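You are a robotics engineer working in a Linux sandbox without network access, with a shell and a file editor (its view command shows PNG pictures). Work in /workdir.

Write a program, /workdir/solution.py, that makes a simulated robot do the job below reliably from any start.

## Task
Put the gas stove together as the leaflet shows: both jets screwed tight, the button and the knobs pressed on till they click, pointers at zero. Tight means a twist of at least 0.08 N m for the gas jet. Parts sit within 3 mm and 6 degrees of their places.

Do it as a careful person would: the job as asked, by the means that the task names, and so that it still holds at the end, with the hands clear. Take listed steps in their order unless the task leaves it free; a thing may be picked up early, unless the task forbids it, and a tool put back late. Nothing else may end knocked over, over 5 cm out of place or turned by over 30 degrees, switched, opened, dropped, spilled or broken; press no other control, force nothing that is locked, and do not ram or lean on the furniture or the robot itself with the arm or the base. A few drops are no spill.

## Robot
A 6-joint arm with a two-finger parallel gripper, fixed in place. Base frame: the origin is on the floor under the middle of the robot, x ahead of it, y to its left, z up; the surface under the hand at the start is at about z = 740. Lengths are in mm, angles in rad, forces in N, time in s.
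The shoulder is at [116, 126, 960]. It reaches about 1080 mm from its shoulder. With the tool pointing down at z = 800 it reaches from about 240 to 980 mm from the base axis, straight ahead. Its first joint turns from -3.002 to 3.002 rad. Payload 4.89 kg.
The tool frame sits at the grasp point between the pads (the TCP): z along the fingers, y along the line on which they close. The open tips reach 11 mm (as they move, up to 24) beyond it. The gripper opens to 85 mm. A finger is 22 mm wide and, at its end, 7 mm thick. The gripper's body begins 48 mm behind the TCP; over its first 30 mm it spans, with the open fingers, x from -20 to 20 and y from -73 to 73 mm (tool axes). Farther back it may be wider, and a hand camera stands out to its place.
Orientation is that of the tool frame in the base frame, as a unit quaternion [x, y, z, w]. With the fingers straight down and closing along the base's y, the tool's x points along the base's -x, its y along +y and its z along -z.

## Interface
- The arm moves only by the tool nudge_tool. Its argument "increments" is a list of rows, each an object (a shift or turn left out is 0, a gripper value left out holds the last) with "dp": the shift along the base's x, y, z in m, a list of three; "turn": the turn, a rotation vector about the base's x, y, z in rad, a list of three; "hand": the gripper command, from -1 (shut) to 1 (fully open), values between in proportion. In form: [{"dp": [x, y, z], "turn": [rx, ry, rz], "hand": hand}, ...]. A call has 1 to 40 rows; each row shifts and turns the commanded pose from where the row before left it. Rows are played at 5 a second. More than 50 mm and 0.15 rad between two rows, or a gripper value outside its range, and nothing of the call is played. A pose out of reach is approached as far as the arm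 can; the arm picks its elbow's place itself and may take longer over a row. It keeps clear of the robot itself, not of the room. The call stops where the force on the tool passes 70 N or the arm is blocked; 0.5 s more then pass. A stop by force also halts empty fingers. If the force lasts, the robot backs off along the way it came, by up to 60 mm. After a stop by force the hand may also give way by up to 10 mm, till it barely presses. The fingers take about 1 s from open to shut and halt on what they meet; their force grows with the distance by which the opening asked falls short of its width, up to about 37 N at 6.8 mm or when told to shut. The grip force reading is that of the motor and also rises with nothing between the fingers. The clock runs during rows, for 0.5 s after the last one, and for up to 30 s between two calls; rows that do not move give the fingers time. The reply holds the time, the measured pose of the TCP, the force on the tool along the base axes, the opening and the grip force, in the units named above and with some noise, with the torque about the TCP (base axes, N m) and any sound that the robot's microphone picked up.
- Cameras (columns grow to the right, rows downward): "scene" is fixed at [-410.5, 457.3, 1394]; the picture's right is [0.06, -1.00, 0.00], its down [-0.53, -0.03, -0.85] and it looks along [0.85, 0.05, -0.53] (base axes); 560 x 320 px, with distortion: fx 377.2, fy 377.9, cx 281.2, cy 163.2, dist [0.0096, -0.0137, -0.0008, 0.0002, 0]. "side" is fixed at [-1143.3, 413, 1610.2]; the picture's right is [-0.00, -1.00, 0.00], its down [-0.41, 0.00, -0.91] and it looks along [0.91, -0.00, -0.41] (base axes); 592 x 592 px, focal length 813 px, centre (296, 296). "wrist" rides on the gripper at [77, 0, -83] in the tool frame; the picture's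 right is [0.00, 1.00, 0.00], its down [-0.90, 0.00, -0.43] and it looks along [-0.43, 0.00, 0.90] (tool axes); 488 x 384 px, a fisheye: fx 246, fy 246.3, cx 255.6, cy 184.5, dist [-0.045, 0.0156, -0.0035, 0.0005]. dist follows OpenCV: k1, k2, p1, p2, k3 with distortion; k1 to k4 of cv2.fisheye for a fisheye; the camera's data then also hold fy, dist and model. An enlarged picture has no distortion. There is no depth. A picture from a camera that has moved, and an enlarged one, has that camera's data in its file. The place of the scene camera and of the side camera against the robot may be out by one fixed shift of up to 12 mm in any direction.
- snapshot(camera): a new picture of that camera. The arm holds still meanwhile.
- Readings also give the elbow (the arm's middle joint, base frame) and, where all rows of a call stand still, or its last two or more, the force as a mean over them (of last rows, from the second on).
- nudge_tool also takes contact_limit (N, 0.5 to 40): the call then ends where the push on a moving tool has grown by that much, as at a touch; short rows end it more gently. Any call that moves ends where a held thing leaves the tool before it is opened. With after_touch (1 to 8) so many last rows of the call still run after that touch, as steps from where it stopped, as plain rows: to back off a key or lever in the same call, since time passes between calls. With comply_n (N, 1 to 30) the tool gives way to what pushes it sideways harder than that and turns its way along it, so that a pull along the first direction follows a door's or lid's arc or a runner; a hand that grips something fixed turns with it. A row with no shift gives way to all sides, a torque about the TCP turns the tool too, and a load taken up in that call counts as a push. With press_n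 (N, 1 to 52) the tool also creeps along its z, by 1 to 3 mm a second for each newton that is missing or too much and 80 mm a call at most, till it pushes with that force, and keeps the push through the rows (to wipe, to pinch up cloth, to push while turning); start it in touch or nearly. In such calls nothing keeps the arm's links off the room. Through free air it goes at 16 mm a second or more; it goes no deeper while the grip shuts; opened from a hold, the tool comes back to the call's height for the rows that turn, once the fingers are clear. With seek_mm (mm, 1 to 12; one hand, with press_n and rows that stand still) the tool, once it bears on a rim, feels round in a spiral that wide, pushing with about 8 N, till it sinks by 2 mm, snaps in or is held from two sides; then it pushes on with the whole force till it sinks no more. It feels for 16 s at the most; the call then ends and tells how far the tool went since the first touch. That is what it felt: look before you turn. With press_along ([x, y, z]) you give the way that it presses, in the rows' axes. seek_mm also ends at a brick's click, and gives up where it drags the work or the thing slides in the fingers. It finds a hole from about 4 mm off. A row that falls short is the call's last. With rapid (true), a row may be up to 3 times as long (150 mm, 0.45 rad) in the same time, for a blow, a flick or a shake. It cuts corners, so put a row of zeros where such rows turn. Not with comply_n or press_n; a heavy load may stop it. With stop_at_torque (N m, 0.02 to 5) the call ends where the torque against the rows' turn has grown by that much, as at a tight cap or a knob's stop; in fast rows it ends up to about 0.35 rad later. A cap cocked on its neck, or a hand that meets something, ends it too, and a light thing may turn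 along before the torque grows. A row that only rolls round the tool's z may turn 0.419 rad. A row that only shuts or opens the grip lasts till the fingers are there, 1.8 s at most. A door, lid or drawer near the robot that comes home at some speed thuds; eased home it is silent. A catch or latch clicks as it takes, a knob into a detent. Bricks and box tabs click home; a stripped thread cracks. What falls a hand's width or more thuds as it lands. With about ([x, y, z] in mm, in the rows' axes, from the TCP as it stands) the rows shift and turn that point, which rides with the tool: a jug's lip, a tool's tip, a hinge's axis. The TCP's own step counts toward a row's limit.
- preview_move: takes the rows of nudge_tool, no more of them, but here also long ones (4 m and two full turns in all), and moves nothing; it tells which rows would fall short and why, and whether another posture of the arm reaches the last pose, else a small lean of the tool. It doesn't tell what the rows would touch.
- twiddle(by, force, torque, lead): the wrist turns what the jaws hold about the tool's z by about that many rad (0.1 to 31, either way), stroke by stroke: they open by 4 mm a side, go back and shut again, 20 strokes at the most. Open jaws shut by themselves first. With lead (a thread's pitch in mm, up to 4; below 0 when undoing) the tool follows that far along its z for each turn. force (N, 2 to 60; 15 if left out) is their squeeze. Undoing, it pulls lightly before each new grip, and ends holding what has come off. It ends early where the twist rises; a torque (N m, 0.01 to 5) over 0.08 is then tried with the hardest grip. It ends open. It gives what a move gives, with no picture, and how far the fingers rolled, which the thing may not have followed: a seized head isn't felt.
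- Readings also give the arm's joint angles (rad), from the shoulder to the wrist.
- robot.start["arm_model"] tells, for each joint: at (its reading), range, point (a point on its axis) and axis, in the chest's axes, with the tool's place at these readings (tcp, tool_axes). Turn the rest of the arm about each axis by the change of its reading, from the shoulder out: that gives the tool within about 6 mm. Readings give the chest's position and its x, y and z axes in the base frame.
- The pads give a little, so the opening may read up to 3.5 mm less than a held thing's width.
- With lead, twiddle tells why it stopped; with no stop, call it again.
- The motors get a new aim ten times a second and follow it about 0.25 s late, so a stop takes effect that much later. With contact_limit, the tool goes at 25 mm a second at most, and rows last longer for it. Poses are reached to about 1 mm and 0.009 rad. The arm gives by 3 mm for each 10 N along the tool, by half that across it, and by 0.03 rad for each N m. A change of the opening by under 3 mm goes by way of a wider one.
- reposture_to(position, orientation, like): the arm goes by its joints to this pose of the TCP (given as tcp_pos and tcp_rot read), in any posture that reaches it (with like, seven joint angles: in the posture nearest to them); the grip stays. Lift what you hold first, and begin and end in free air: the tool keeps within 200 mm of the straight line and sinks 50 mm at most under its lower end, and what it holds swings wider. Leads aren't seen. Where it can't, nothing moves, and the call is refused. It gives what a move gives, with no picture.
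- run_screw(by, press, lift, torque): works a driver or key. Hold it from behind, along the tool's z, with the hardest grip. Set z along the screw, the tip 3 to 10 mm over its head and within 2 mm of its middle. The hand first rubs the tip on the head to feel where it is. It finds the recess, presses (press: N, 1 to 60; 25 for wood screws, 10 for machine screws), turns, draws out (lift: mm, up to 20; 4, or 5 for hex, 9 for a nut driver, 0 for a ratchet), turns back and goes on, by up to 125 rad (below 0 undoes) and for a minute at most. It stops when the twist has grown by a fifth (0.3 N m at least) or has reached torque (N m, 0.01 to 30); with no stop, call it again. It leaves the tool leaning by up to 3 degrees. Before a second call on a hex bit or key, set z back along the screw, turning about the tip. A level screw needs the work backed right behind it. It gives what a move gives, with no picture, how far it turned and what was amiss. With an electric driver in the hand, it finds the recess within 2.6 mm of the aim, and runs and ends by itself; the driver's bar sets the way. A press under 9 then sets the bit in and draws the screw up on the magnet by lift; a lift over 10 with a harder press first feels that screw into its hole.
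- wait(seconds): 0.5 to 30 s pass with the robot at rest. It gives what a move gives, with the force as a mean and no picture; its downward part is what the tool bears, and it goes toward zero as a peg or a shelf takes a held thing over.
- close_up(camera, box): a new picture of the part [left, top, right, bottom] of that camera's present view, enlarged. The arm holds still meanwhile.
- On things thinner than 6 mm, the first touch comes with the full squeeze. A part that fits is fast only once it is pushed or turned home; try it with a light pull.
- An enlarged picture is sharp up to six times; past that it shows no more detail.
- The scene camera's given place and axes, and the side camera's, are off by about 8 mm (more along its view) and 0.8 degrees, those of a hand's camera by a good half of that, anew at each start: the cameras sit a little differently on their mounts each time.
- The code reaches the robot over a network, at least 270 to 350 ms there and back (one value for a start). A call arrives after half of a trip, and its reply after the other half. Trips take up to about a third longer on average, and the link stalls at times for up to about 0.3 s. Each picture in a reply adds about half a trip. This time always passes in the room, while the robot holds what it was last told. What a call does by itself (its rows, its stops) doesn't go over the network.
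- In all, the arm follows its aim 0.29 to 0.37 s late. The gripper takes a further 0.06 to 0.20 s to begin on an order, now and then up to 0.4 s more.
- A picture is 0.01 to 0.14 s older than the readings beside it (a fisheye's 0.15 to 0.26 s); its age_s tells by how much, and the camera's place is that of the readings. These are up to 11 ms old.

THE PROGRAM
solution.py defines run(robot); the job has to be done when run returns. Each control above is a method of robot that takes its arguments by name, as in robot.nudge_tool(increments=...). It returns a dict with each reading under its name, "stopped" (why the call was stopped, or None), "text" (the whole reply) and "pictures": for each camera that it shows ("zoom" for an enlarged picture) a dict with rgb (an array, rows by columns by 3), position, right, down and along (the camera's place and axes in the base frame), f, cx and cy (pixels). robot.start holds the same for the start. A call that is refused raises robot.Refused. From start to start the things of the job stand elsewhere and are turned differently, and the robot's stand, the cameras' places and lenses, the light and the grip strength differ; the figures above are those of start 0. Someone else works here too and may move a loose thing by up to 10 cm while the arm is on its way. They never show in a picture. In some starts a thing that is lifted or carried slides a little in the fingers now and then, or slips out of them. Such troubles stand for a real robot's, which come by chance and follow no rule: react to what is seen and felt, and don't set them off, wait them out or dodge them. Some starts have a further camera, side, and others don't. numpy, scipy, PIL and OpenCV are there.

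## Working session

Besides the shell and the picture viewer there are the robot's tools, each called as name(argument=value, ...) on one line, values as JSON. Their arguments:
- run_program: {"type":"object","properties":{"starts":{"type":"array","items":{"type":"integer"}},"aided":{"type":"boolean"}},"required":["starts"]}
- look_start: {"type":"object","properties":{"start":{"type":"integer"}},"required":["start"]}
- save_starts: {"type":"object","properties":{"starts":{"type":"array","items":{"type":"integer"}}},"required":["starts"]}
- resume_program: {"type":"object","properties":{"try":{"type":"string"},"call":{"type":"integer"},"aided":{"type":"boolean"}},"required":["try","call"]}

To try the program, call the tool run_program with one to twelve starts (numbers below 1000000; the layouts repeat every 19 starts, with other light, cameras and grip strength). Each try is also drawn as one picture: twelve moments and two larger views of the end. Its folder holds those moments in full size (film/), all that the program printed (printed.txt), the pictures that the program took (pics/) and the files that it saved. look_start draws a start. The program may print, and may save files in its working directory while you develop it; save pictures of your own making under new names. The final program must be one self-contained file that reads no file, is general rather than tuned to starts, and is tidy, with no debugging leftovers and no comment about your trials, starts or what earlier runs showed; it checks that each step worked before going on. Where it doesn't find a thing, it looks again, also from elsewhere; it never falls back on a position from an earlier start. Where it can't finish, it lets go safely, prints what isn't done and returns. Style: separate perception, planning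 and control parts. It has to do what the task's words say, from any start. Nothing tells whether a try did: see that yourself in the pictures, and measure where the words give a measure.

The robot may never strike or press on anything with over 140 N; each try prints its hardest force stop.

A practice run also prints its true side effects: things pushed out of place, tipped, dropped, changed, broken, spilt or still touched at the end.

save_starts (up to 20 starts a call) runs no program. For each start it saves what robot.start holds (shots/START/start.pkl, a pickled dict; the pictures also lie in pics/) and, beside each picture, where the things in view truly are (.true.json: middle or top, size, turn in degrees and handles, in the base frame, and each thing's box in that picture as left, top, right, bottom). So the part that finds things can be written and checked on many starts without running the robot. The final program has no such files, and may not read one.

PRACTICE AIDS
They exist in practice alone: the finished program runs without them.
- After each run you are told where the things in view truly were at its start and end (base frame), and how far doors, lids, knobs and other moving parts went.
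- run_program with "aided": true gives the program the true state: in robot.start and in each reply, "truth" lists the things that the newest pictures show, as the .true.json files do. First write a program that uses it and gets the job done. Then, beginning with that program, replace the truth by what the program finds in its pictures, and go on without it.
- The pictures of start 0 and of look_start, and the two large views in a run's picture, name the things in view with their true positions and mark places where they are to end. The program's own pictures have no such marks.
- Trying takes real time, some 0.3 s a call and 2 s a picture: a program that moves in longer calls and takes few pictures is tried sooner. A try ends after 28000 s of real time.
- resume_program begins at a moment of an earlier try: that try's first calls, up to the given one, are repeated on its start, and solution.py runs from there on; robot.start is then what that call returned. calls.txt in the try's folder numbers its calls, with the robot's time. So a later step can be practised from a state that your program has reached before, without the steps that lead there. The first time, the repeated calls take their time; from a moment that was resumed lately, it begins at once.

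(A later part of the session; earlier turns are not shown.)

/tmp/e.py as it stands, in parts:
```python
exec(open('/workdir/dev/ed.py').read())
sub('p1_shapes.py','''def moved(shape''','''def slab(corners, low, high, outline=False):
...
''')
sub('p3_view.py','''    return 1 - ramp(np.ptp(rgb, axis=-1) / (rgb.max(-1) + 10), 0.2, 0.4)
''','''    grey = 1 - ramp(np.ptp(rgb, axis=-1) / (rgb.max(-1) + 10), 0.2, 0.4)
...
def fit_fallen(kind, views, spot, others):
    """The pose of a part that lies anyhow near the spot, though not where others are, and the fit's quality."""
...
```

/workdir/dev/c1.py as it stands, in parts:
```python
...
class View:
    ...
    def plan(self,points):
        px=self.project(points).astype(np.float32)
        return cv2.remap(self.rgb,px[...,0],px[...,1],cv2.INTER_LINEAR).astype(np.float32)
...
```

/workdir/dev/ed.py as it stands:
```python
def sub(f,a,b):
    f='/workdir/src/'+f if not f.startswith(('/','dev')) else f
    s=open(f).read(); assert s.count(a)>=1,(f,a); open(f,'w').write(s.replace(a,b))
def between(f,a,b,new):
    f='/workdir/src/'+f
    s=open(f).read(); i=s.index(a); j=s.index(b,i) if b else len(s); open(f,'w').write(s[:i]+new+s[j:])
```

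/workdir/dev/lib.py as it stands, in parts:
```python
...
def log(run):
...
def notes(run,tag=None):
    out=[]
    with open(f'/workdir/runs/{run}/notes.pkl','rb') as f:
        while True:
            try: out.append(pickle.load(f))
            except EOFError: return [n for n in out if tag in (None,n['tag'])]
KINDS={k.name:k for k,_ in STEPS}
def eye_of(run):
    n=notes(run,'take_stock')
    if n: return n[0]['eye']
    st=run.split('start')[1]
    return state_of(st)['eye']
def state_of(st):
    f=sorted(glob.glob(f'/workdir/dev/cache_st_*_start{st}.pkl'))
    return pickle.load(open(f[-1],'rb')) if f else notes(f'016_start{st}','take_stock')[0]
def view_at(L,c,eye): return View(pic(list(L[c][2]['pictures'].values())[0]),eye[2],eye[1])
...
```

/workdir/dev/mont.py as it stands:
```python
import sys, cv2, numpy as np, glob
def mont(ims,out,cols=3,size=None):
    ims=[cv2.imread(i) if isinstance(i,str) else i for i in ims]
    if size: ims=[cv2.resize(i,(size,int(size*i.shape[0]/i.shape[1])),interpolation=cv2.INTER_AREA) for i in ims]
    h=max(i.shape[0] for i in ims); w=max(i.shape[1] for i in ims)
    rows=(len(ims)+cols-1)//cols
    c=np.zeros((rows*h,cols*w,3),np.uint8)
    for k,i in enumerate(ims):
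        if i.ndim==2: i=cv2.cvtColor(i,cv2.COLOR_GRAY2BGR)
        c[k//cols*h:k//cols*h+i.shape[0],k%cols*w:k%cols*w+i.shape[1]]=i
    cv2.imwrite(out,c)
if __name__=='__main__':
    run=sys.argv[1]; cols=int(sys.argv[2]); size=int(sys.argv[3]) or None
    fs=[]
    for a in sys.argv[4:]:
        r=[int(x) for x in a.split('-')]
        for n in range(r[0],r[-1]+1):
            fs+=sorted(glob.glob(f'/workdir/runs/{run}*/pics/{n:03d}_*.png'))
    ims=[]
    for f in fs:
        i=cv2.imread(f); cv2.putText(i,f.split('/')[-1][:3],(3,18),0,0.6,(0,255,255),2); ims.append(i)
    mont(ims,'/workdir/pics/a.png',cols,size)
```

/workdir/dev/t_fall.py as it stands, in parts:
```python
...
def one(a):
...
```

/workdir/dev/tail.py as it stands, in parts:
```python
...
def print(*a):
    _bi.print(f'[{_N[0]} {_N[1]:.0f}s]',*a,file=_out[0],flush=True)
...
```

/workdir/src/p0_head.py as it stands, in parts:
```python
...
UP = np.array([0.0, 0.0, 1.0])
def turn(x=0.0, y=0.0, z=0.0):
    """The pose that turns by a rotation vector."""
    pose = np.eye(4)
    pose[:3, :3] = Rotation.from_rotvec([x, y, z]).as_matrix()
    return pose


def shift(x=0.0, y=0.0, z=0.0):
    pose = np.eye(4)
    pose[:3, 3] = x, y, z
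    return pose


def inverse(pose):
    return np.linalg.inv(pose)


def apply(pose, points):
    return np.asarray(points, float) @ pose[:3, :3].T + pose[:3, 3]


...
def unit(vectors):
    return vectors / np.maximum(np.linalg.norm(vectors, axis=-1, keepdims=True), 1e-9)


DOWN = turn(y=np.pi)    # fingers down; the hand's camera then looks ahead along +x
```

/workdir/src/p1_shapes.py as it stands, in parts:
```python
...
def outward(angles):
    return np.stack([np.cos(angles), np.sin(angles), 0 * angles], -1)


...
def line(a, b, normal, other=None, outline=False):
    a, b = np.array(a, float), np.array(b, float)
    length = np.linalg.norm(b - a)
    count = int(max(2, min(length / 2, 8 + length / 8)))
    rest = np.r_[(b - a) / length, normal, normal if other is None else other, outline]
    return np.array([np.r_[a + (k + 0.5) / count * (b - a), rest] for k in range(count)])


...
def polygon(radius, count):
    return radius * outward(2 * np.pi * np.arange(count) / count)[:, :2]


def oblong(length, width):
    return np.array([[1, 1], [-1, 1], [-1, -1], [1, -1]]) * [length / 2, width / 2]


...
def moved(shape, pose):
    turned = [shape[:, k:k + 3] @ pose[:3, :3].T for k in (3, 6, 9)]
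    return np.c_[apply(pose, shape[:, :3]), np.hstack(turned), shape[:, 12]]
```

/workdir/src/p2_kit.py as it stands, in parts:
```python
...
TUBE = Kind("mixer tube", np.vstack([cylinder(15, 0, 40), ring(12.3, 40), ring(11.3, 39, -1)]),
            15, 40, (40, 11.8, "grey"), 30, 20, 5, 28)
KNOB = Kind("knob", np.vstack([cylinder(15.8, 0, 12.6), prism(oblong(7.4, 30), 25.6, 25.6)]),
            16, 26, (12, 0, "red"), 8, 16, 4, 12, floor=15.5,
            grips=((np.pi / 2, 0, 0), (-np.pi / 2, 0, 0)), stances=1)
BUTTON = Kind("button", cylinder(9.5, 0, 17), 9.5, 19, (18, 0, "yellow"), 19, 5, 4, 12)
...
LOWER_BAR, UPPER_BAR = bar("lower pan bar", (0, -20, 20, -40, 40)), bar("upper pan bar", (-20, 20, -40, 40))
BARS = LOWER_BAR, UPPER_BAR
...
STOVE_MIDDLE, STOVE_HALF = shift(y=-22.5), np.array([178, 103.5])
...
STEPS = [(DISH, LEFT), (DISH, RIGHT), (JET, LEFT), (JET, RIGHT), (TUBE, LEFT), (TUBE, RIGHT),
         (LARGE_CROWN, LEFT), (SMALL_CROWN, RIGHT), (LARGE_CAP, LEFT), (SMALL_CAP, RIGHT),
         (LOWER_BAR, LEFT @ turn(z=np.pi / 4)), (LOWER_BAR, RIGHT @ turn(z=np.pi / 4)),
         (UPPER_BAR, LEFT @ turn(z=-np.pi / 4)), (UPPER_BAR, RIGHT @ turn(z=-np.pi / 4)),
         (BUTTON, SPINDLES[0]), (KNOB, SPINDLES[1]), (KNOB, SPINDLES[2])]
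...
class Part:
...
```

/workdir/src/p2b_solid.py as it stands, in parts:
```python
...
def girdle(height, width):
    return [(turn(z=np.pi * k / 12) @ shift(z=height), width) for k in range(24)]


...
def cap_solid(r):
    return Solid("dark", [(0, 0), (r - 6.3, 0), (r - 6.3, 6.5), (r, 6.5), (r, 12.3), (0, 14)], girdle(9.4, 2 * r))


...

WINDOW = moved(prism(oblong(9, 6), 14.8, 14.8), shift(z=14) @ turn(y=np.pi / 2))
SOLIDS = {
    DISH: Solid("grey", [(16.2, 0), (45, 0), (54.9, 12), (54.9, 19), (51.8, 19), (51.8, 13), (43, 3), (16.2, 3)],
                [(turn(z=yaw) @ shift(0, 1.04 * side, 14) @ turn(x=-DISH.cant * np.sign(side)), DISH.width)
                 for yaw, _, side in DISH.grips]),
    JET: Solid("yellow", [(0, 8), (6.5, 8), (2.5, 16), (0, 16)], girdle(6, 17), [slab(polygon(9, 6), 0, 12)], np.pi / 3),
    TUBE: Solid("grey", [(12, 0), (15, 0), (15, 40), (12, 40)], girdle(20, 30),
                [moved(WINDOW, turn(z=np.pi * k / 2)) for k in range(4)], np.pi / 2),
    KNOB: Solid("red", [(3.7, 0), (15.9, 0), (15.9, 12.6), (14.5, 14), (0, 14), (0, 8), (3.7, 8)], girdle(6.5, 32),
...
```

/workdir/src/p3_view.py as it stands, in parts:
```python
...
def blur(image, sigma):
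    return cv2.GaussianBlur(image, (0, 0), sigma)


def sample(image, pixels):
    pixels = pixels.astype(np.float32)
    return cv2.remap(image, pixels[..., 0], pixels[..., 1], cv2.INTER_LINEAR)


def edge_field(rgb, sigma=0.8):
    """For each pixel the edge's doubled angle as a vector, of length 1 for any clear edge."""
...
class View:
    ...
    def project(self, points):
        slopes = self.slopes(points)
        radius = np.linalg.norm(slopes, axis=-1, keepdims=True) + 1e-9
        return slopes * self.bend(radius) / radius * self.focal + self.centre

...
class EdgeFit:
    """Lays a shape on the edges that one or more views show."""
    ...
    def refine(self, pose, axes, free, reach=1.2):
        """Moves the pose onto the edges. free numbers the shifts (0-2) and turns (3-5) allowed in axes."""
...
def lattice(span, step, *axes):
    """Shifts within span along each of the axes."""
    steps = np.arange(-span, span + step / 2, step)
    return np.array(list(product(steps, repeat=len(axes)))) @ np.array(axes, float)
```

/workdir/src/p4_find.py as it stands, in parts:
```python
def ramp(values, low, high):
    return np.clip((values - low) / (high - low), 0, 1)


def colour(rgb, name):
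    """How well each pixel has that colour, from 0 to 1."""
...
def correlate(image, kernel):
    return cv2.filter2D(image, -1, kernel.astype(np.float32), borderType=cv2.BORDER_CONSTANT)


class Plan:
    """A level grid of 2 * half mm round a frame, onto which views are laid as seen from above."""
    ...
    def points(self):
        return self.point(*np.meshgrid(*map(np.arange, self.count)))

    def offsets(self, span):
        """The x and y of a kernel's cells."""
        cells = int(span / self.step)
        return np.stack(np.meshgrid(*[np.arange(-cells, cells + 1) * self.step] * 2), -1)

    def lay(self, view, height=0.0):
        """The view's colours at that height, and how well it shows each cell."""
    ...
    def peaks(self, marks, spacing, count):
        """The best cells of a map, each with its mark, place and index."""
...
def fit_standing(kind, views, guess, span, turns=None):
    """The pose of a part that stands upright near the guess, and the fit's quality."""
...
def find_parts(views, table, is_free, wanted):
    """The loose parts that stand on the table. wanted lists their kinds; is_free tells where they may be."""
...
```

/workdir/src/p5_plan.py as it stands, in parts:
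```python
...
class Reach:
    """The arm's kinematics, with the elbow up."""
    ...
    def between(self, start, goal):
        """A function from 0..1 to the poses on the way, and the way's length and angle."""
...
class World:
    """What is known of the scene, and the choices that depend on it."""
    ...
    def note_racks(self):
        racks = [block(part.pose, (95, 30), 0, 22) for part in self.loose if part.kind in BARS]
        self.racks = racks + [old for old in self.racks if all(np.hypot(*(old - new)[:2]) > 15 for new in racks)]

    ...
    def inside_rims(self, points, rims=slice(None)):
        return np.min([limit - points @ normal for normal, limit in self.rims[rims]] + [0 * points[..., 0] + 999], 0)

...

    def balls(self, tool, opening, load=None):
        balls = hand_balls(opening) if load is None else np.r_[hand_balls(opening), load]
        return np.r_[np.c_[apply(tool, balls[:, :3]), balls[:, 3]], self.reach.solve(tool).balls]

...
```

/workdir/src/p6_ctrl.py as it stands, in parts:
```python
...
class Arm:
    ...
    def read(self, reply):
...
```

View /workdir/pics/a.png

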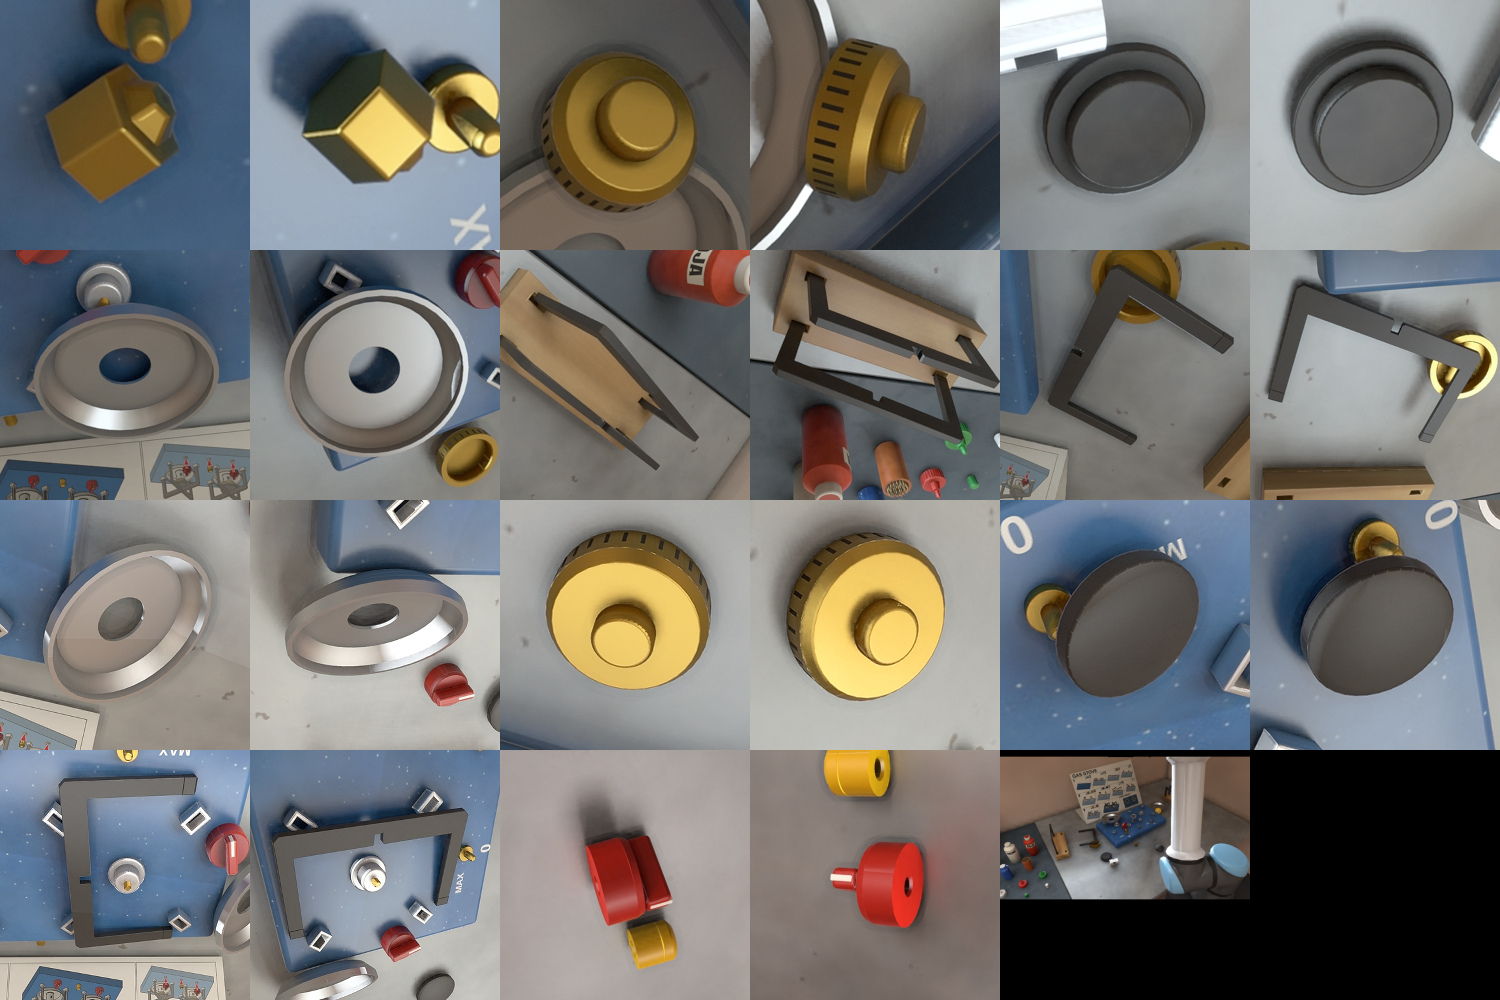

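```bash
cd /workdir && python3 - <<'E'
s=open('/tmp/e.py').read()
i=s.index("sub('p3_view.py','''    return 1 - ramp")
exec(open('/workdir/dev/ed.py').read())
exec(s[i:].replace("sub('p3_view.py','''    return 1 - ramp","sub('p4_find.py','''    return 1 - ramp"))
E
ls src; OMP_NUM_THREADS=1 python3 dev/t_fall.py 2>&1 | tail -32
```

```text
p0_head.py
p1_shapes.py
p2_kit.py
p2b_solid.py
p3_view.py
p4_find.py
p4b_fallen.py
p5_plan.py
p6_ctrl.py
p7_job.py
0:0 gas jet            d [ 0.1  0.3 -0.4] tilt 88/90 q 0.56 24s
0:1 mixer tube         d [0.2 0.4 0.2] tilt 90/90 q 0.61 47s
0:2 knob               d [-0.3 -0.3 -0.5] tilt 90/90 q 0.57 80s
0:3 small flame crown  d [-0.2  0.2 -0.3] tilt 0/0 q 0.82 12s
0:4 small burner cap   d [ 0.2 -0.2  1.1] tilt 178/180 q 0.67 10s
0:5 large flame crown  d [-0.4 -0.  -0.2] tilt 0/0 q 0.83 10s
0:6 lower pan bar      d [ 0.4 -0.3  0. ] tilt 74/75 q 0.82 52s
5:0 mixer tube         d [-0.5 -0.2  0.3] tilt 90/90 q 0.53 49s
5:1 mixer tube         d [0.6 0.2 0.2] tilt 180/0 q 0.67 46s
5:2 gas jet            d [0.3 0.1 0.3] tilt 1/0 q 0.68 21s
5:3 gas jet            d [-0.1 -0.3  0.2] tilt 82/82 q 0.59 22s
5:4 knob               d [ 0.4 -0.1  0.7] tilt 2/0 q 0.64 75s
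5:5 small flame crown  d [0.5 0.  0.7] tilt 137/137 q 0.65 11s
5:6 large burner cap   d [ 0.8 -0.1  0.6] tilt 178/180 q 0.72 10s
5:7 drip dish          d [-0.4  0.4 -0.2] tilt 14/13 q 0.89 14s
5:8 upper pan bar      d [-9.7 33.6 -8. ] tilt 164/9 q 0.41 46s
5:9 lower pan bar      d [0.8 0.5 0.2] tilt 90/90 q 0.77 49s
11:0 drip dish          d [0.4 0.8 0.1] tilt 33/34 q 0.85 16s
11:1 mixer tube         d [ 0.1  0.5 -0.2] tilt 0/0 q 0.69 48s
11:2 gas jet            d [-0.4  0.7  0.1] tilt 1/0 q 0.67 24s
11:3 mixer tube         d [ 0.4  0.1 -0.1] tilt 180/0 q 0.67 48s
11:4 knob               d [-0.3  0.9 -0.3] tilt 0/0 q 0.63 74s
11:5 large flame crown  d [-0.2  0.3 -0. ] tilt 179/180 q 0.85 12s
11:6 small burner cap   d [-0.1  0.3 -1. ] tilt 18/17 q 0.84 9s
11:7 upper pan bar      d [-0.1  1.2 -1. ] tilt 82/82 q 0.83 46s
11:8 lower pan bar      d [-18.2  -9.4 -10.2] tilt 92/1 q 0.53 47s
```

```bash
cd /workdir && python3 - <<'E'
exec(open('/workdir/dev/lib.py').read())
I=pickle.load(open('/tmp/ims.pkl','rb'))
mont([i for k in (0,1,2,4,8,12,15,25) for i in I[k]],'/workdir/pics/a.png',6,250)
E
```

```text
(no output)
```

View /workdir/pics/a.png

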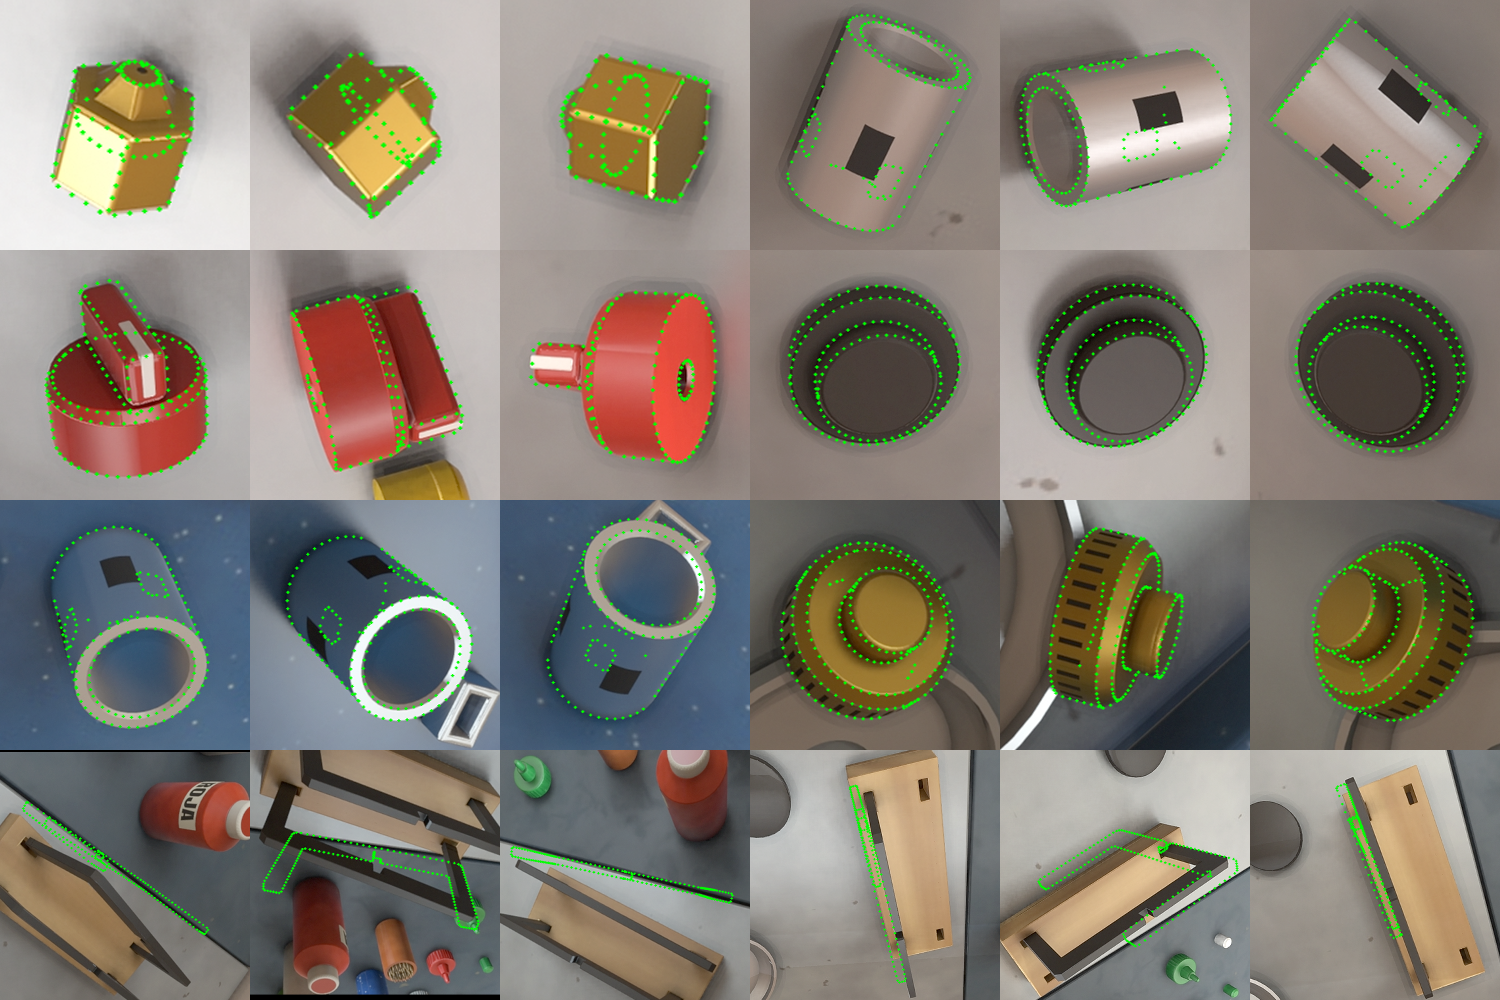

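```bash
cd /workdir && python3 - <<'E'
exec(open('/workdir/dev/lib.py').read())
ims=[]
for run,i in (('018_start5',1),('018_start11',1),('018_start11',3)):
    L=log(run); eye=eye_of(run); n=notes(run,'stray')[i]; views=[view_at(L,k,eye) for k in n['calls']]
    c=np.array(n['truth']['centre']); pose,q=fit_standing(TUBE,views,shift(*c-20*UP),3); pose=EdgeFit(TUBE.shape,views).refine(pose,np.eye(4),(0,1,2)); print(pose[:3,3],n['truth']['yaw'])
    a,z=np.meshgrid(np.radians(np.arange(0,360,0.5)+n['truth']['yaw']),np.arange(40,0,-0.125)); P=apply(pose,15*outward(a)+z[...,None]*UP)
    w=np.stack([(unit(v.place-P)*outward(a)).sum(-1) for v in views]); im=np.stack([sample(v.rgb,v.project(P)) for v in views])
    im=np.take_along_axis(im,w.argmax(0)[None,...,None],0)[0]; im=(255*(im/255)**.6).astype(np.uint8)[...,::-1].copy()
    for k in range(0,40,5): cv2.line(im,(0,320-8*k),(12,320-8*k),(0,0,255),1)
    ims.append(im)
run='018_start0'; L=log(run); eye=eye_of(run); n=notes(run,'stray')[6]; views=[view_at(L,k,eye) for k in n['calls']]
pose,q=fit_fallen(LOWER_BAR,views,np.array(n['truth']['centre']),[])
x,z=np.meshgrid(np.arange(-90,90,0.25),np.arange(105,-15,-0.25)); s=np.sign(pose[2,1])
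r=[(255*(sample(v.rgb,v.project(apply(pose,np.stack([x,0*x+3*s,z],-1))))/255)**.6).astype(np.uint8)[...,::-1] for v in views[::2]]
cv2.imwrite('/workdir/pics/a.png',np.hstack([np.vstack(ims),np.vstack(r)]))
E
```

```text
[612.71751983 -29.95441243 786.2436831 ] 78.0
[408.10985585 269.49855702 739.81198035] -69.0
[506.37886194 -23.93040358 739.95818534] -76.0
```

View /workdir/pics/a.png

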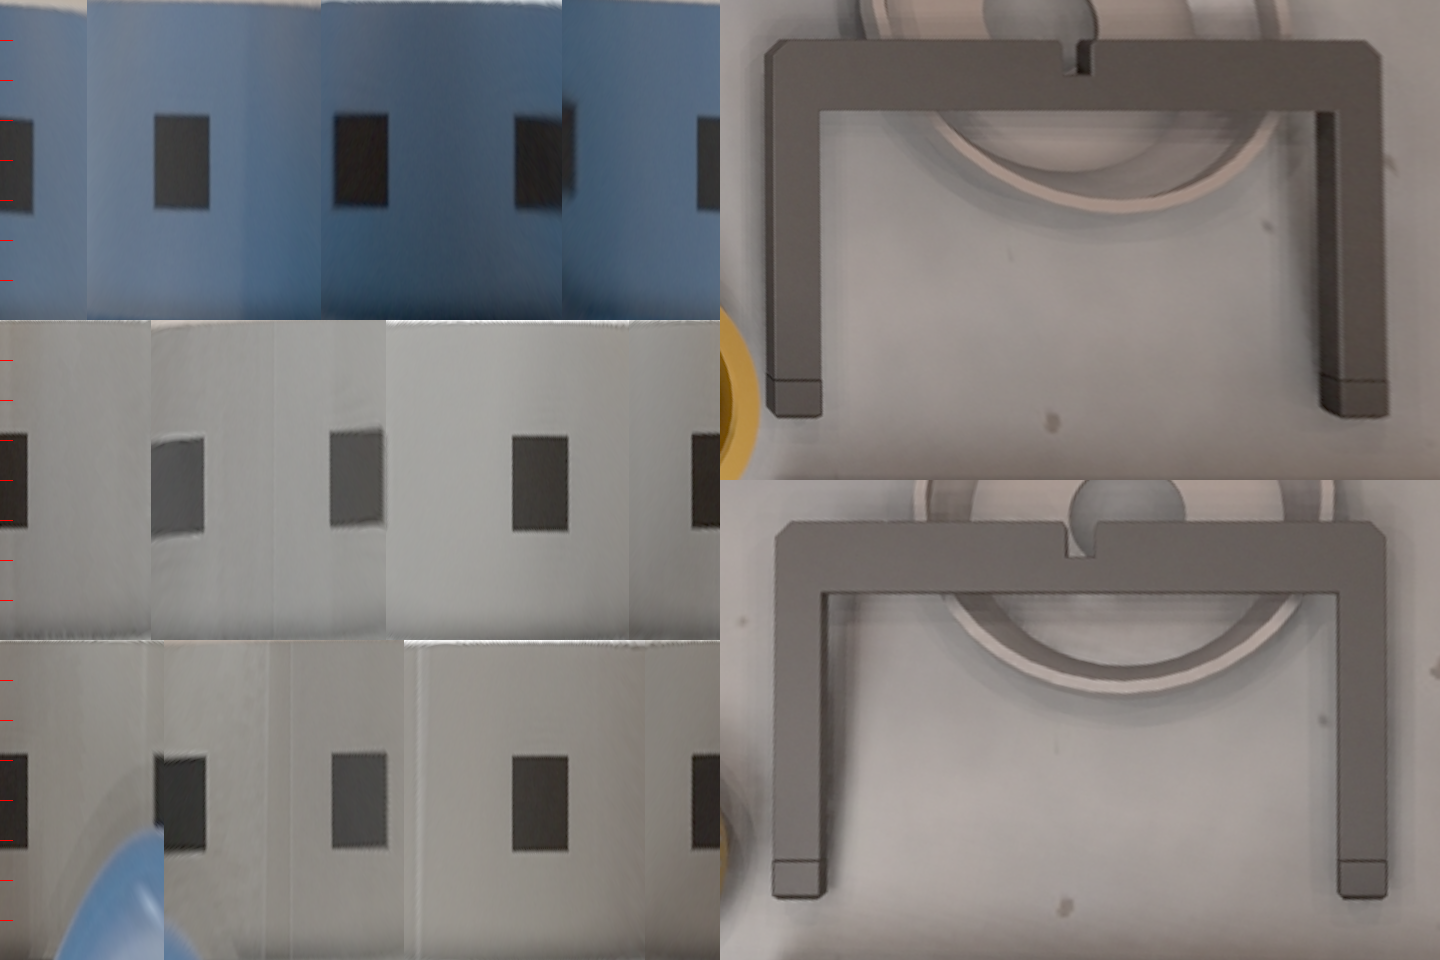

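```bash
cd /workdir && cat > /tmp/e.py <<'E'
exec(open('/workdir/dev/ed.py').read())
between('p2b_solid.py','WINDOW =','SOLIDS =','')
sub('p2b_solid.py','''girdle(20, 30),
                [moved(WINDOW, turn(z=np.pi * k / 2)) for k in range(4)], np.pi / 2),''','girdle(20, 30)),')
sub('p2b_solid.py','[(0, 8), (6.5, 8), (2.5, 16), (0, 16)]','[(0, 12), (5.2, 12), (2.6, 16), (0, 16)]')
sub('p2b_solid.py','(r - 6.3, 0), (r - 6.3, 6.5), (r, 6.5)','(r - 6.8, 0), (r - 6.3, 6.5), (r, 6.5)')
sub('p4b_fallen.py','''            image = np.dstack([edge_field(small), colour(small, self.solid.colour)])
''','''            match = colour(small, self.solid.colour)
            image = np.dstack([edge_field(small), match - 0.7 * blur(match, self.kind.radius / grain + 3)])
''')
sub('p4b_fallen.py','0.5 * len(pixels) / len(self.core)','len(pixels) / len(self.core)')
sub('p4b_fallen.py','''    fit, grain = SolidFit(kind, views), np.clip(kind.span / 32, 1, 4.5)
    places = spot + lattice(22 + kind.span / 8, grain, *np.eye(3))
''','''    fit, grain = SolidFit(kind, views), np.clip(np.hypot(kind.span, kind.height) / 28, 1, 5)
    places = spot + lattice(22 + kind.span / 8, grain, *np.eye(3))
''')
sub('p4b_fallen.py','''    pose = max(poses, key=lambda pose: (fit.marks(pose) - 0.25).sum())
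''','''    pose = max(poses, key=lambda pose: (fit.marks(pose) - 0.25).sum())
    if kind is TUBE and pose[2, 2] < 0:
        pose = pose @ shift(z=kind.height) @ DOWN
''')
sub('p4b_fallen.py','''        spins = np.arange(0, self.solid.period or step, step)
''','''        spins = np.arange(0, self.solid.period or step, step * (2 if self.kind is KNOB else 1))
''')
sub('p4b_fallen.py','''def fit_fallen(''','''def hide(mask, plan, camera, blocks):
    """Clears those cells of a plan's mask that the blocks cover as seen from the camera."""
    camera = apply(inverse(plan.frame), camera)
    for x, y, yaw, half_x, half_y, radius, top in blocks:
        corners = (oblong(2 * half_x, 2 * half_y)[:, None] + polygon(radius + 4, 12)).reshape(-1, 2)
        corners = apply(inverse(plan.frame) @ shift(x, y, top) @ turn(z=yaw), np.c_[corners, 0 * corners[:, 0]])
        if corners[0, 2] > -10:
            cast = camera + (corners - camera) * camera[2] / (camera[2] - corners[0, 2])
            cells = np.r_[corners, cast][:, :2] / plan.step + (plan.count - 1) / 2
            cv2.fillConvexPoly(mask, cv2.convexHull(np.int32(cells.round())), 0)


def find_odd_spots(views, plan, ground, kind, blocks):
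    """Marks and places where something of that kind's colour stands out from the ground (a mask of the plan)."""
    total, weights = np.zeros(ground.shape, np.float32), np.zeros(ground.shape, np.float32)
    for view in views:
        rgb, weight = plan.lay(view)
        usual = cv2.medianBlur(rgb.astype(np.uint8), 61).astype(np.float32)
        odd = ramp(abs(np.log((rgb + 8) / (usual + 8))).max(-1), 0.1, 0.4)
        hide(weight, plan, view.place, blocks)
        name = SOLIDS[kind].colour
        total += weight * odd * (colour(rgb, "grey") * (rgb[..., 2] < usual[..., 2]) if name == "dark" else colour(rgb, name))
        weights += weight
    radius = np.linalg.norm(plan.offsets(kind.span), axis=-1) / (np.hypot(kind.span, kind.height) / 2)
    kernel = np.clip(1.3 - radius ** 2, 0, 1)
    area = (24 if kind in BARS else 0.6 * kind.span) * kind.span / plan.step ** 2
    marks = correlate(total / (weights + 0.05) * ground, kernel / area)
    return [(mark, place) for mark, place, _ in plan.peaks(marks, kind.span / 2 + 20, 4)]


def fit_fallen(''')
E
python3 /tmp/e.py
cat > dev/t_odd.py <<'E'
exec(open('/workdir/dev/lib.py').read())
def world_of(run):
    L=log(run); s=state_of(run.split('start')[1]); w=World(Reach(L[0][2])); w.stove=s['stove']; x,y,z=(w.stove@STOVE_MIDDLE)[:3,3]
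    w.table=shift(x,y,z-46)@turn(z=np.arctan2(y,x)); w.leaflet,w.rims=s['leaflet'],s['rims']; w.loose=[Part(KINDS[n],p) for n,p in s['loose']]; w.note_racks()
    return L,w,s
if __name__=='__main__':
  for run in ('018_start0','018_start5','018_start11'):
    L,w,s=world_of(run); n=notes(run,'overview')[0]; eye=s['eye']
    views=[view_at(L,c,eye) for c in range(n['first']+1,len(L)) if L[c][2].get('pictures') and L[c][0] in('snapshot','close_up')]
    w.loose=find_parts(views,w.table,w.is_free,[k for k,_ in STEPS]); truth=L[-1][2]['truth']
    print(run,len(views),'standing:',[(p.kind.name[:1]+p.kind.name.split()[-1],int(min([t for t in truth],key=lambda t:np.linalg.norm((t['centre']-p.pose[:3,3])[:2]))['tilt'])) for p in w.loose])
    for kind in dict.fromkeys(k for k,_ in STEPS):
        miss=[t for t in truth if kind.name in t['name'] and not any(p.kind is kind and np.linalg.norm((t['centre']-p.pose[:3,3])[:2])<8 for p in w.loose)]
        if not miss and kind is not BUTTON: continue
        t0=time.time(); sp=w.odd_spots(views,kind)
        print(' ',kind.name,[(t['centre'],t['tilt']) for t in miss],' '.join('%.2f:%s'%(m,min([(t['centre']-p).round().astype(int) for t in miss],key=np.linalg.norm) if miss else p.round()) for m,p in sp[:4]),'%.0fs'%(time.time()-t0))
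E
cat > /tmp/e.py <<'E'
exec(open('/workdir/dev/ed.py').read())
sub('p5_plan.py','''    def balls(self''','''    def odd_spots(self, views, kind):
        """Marks and places, the likeliest first, where a part of that kind may have fallen."""
        blocks = [one for one in self.blocks() if one[-1] > self.table[2, 3] + 1 and not (
            SOLIDS[kind].colour == "dark" and any(one is rack for rack in self.racks))]
        table = Plan(self.table @ shift(-50, 0, 8), (430, 700), 2)
        stove = Plan(self.stove @ STOVE_MIDDLE @ shift(z=8), STOVE_HALF - 4, 2)
        spots = find_odd_spots(views, table, self.inside_rims(table.points()) > 6, kind, blocks)
        spots += find_odd_spots(views, stove, np.ones(stove.count[::-1]), kind,
                                [one for one in blocks if one[-1] > self.stove[2, 3] + 1])
        return sorted(spots, key=lambda spot: -spot[0])

    def balls(self''')
E
python3 /tmp/e.py; OMP_NUM_THREADS=1 python3 dev/t_odd.py 2>&1 | sed 's/\.0,/,/g; s/\.0]/]/g; s/  */ /g'; OMP_NUM_THREADS=1 python3 dev/t_fall.py 0:0 0:1 0:2 0:6 5:0 5:3 5:8 5:9 11:7 11:8 5:1 5:4 2>&1 | tail
```

```text
018_start0 12 standing: [('lbar', 0), ('ubar', 0), ('ubar', 0), ('lcap', 180), ('scap', 180), ('scrown', 0), ('mtube', 0), ('ddish', 0), ('lcrown', 0), ('kknob', 0), ('ddish', 0), ('gjet', 0), ('bbutton', 90), ('gjet', 90), ('kknob', 90)]
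 mixer tube [([591, 11, 754], 90)] 2.33:[ 282 -722 6] 2.16:[ 252 -760 6] 2.03:[ 305 -696 6] 1.82:[ 271 -662 6] 2s
 lower pan bar [([338, 740, 754], 75)] 0.92:[12 0 6] 0.68:[-38 -83 6] 0.67:[68 78 6] 0.48:[-339 389 6] 2s
 button [] 0.48:[610. 552. 748.] 0.18:[827. 502. 748.] 0.15:[846. 523. 748.] 0.13:[864. 544. 748.] 1s
018_start5 12 standing: [('lbar', 0), ('ubar', 0), ('lbar', 9), ('lcap', 180), ('scap', 0), ('bbutton', 0), ('kknob', 0), ('gjet', 0), ('scrown', 137), ('mtube', 0), ('lcrown', 10), ('mtube', 0)]
 drip dish [([683, 74, 810], 13), ([687, -285, 749], 0)] 0.51:[ 46 -111 62] 0.47:[15 -2 16] 0.40:[-2 -2 1] 0.40:[ -26 -126 62] 2s
 gas jet [([559, 56, 795], 82)] 0.98:[-2 1 1] 0.58:[-180 75 47] 0.14:[-149 -62 1] 0.12:[-127 301 47] 1s
 mixer tube [([438, 207, 754], 90), ([613, -30, 806], 0)] 2.33:[-199 20 6] 2.24:[-142 30 6] 2.16:[ -58 -214 58] 2.06:[-1 9 6] 2s
 lower pan bar [([672, 234, 756], 90)] 1.01:[-10 15 8] 0.70:[ 6 164 -38] 0.66:[ 10 -80 8] 0.63:[-11 507 8] 2s
 upper pan bar [([702, 402, 807], 9)] 1.01:[ 20 183 59] 0.70:[ 36 332 13] 0.66:[40 88 59] 0.63:[ 19 675 59] 2s
 button [] 0.90:[561. 55. 794.] 0.56:[739. -21. 748.] 0.13:[708. 118. 794.] 0.13:[ 684. -245. 748.] 1s
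 knob [([599, 42, 799], 0)] 0.85:[-1 1 5] 0.02:[35 1 5] 0.02:[-35 12 5] 0.01:[ 13 -32 5] 1s
018_start11 12 standing: [('ubar', 0), ('lbar', 0), ('lbar', 1), ('mtube', 0), ('mtube', 0), ('bbutton', 0), ('lcap', 0), ('ddish', 0), ('scrown', 0), ('gjet', 0), ('lcrown', 180), ('kknob', 0), ('gjet', 0)]
 drip dish [([697, 283, 773], 34)] 0.45:[ 3 -7 25] 0.29:[ 84 435 25] 0.29:[ 78 153 -21] 0.27:[ 4 145 -21] 2s
 small burner cap [([570, -8, 797], 17)] 0.80:[-2 -1 3] 0.67:[ -98 -125 3] 0.59:[ -56 -123 3] 0.56:[ -15 -136 3] 2s
 upper pan bar [([649, 155, 796], 82)] 0.96:[0 6 2] 0.71:[ -53 -132 48] 0.65:[48 89 2] 0.57:[ 21 -287 48] 2s
 button [] 0.68:[ 995. -185. 748.] 0.56:[ 994. -213. 748.] 0.53:[753. 69. 748.] 0.49:[ 993. -242. 748.] 1s
 knob [([624, 234, 799], 0)] 0.91:[-1 3 5] 0.12:[ 5 -26 51] 0.02:[35 0 5] 0.01:[-125 167 51] 1s
0:2 knob               d [-0.2 -0.3 -0.4] tilt 90/90 q 0.58 27s
0:6 lower pan bar      d [ 0.4 -0.3  0. ] tilt 74/75 q 0.82 43s
5:0 mixer tube         d [-0.5 -0.2  0.3] tilt 90/90 q 0.61 9s
5:3 gas jet            d [-0.2 -0.1  0.3] tilt 81/82 q 0.68 20s
5:8 upper pan bar      d [ -4.5  39.8 -42.4] tilt 163/9 q 0.51 37s
5:9 lower pan bar      d [0.4 0.5 0. ] tilt 90/90 q 0.79 37s
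11:7 upper pan bar      d [-0.1  1.2 -1. ] tilt 82/82 q 0.83 47s
11:8 lower pan bar      d [ 4.6 -0.1 -0.3] tilt 7/1 q 0.54 47s
5:1 mixer tube         d [0.6 0.2 0.2] tilt 0/0 q 0.75 10s
5:4 knob               d [ 0.3 -0.1  0.6] tilt 0/0 q 0.64 31s
```

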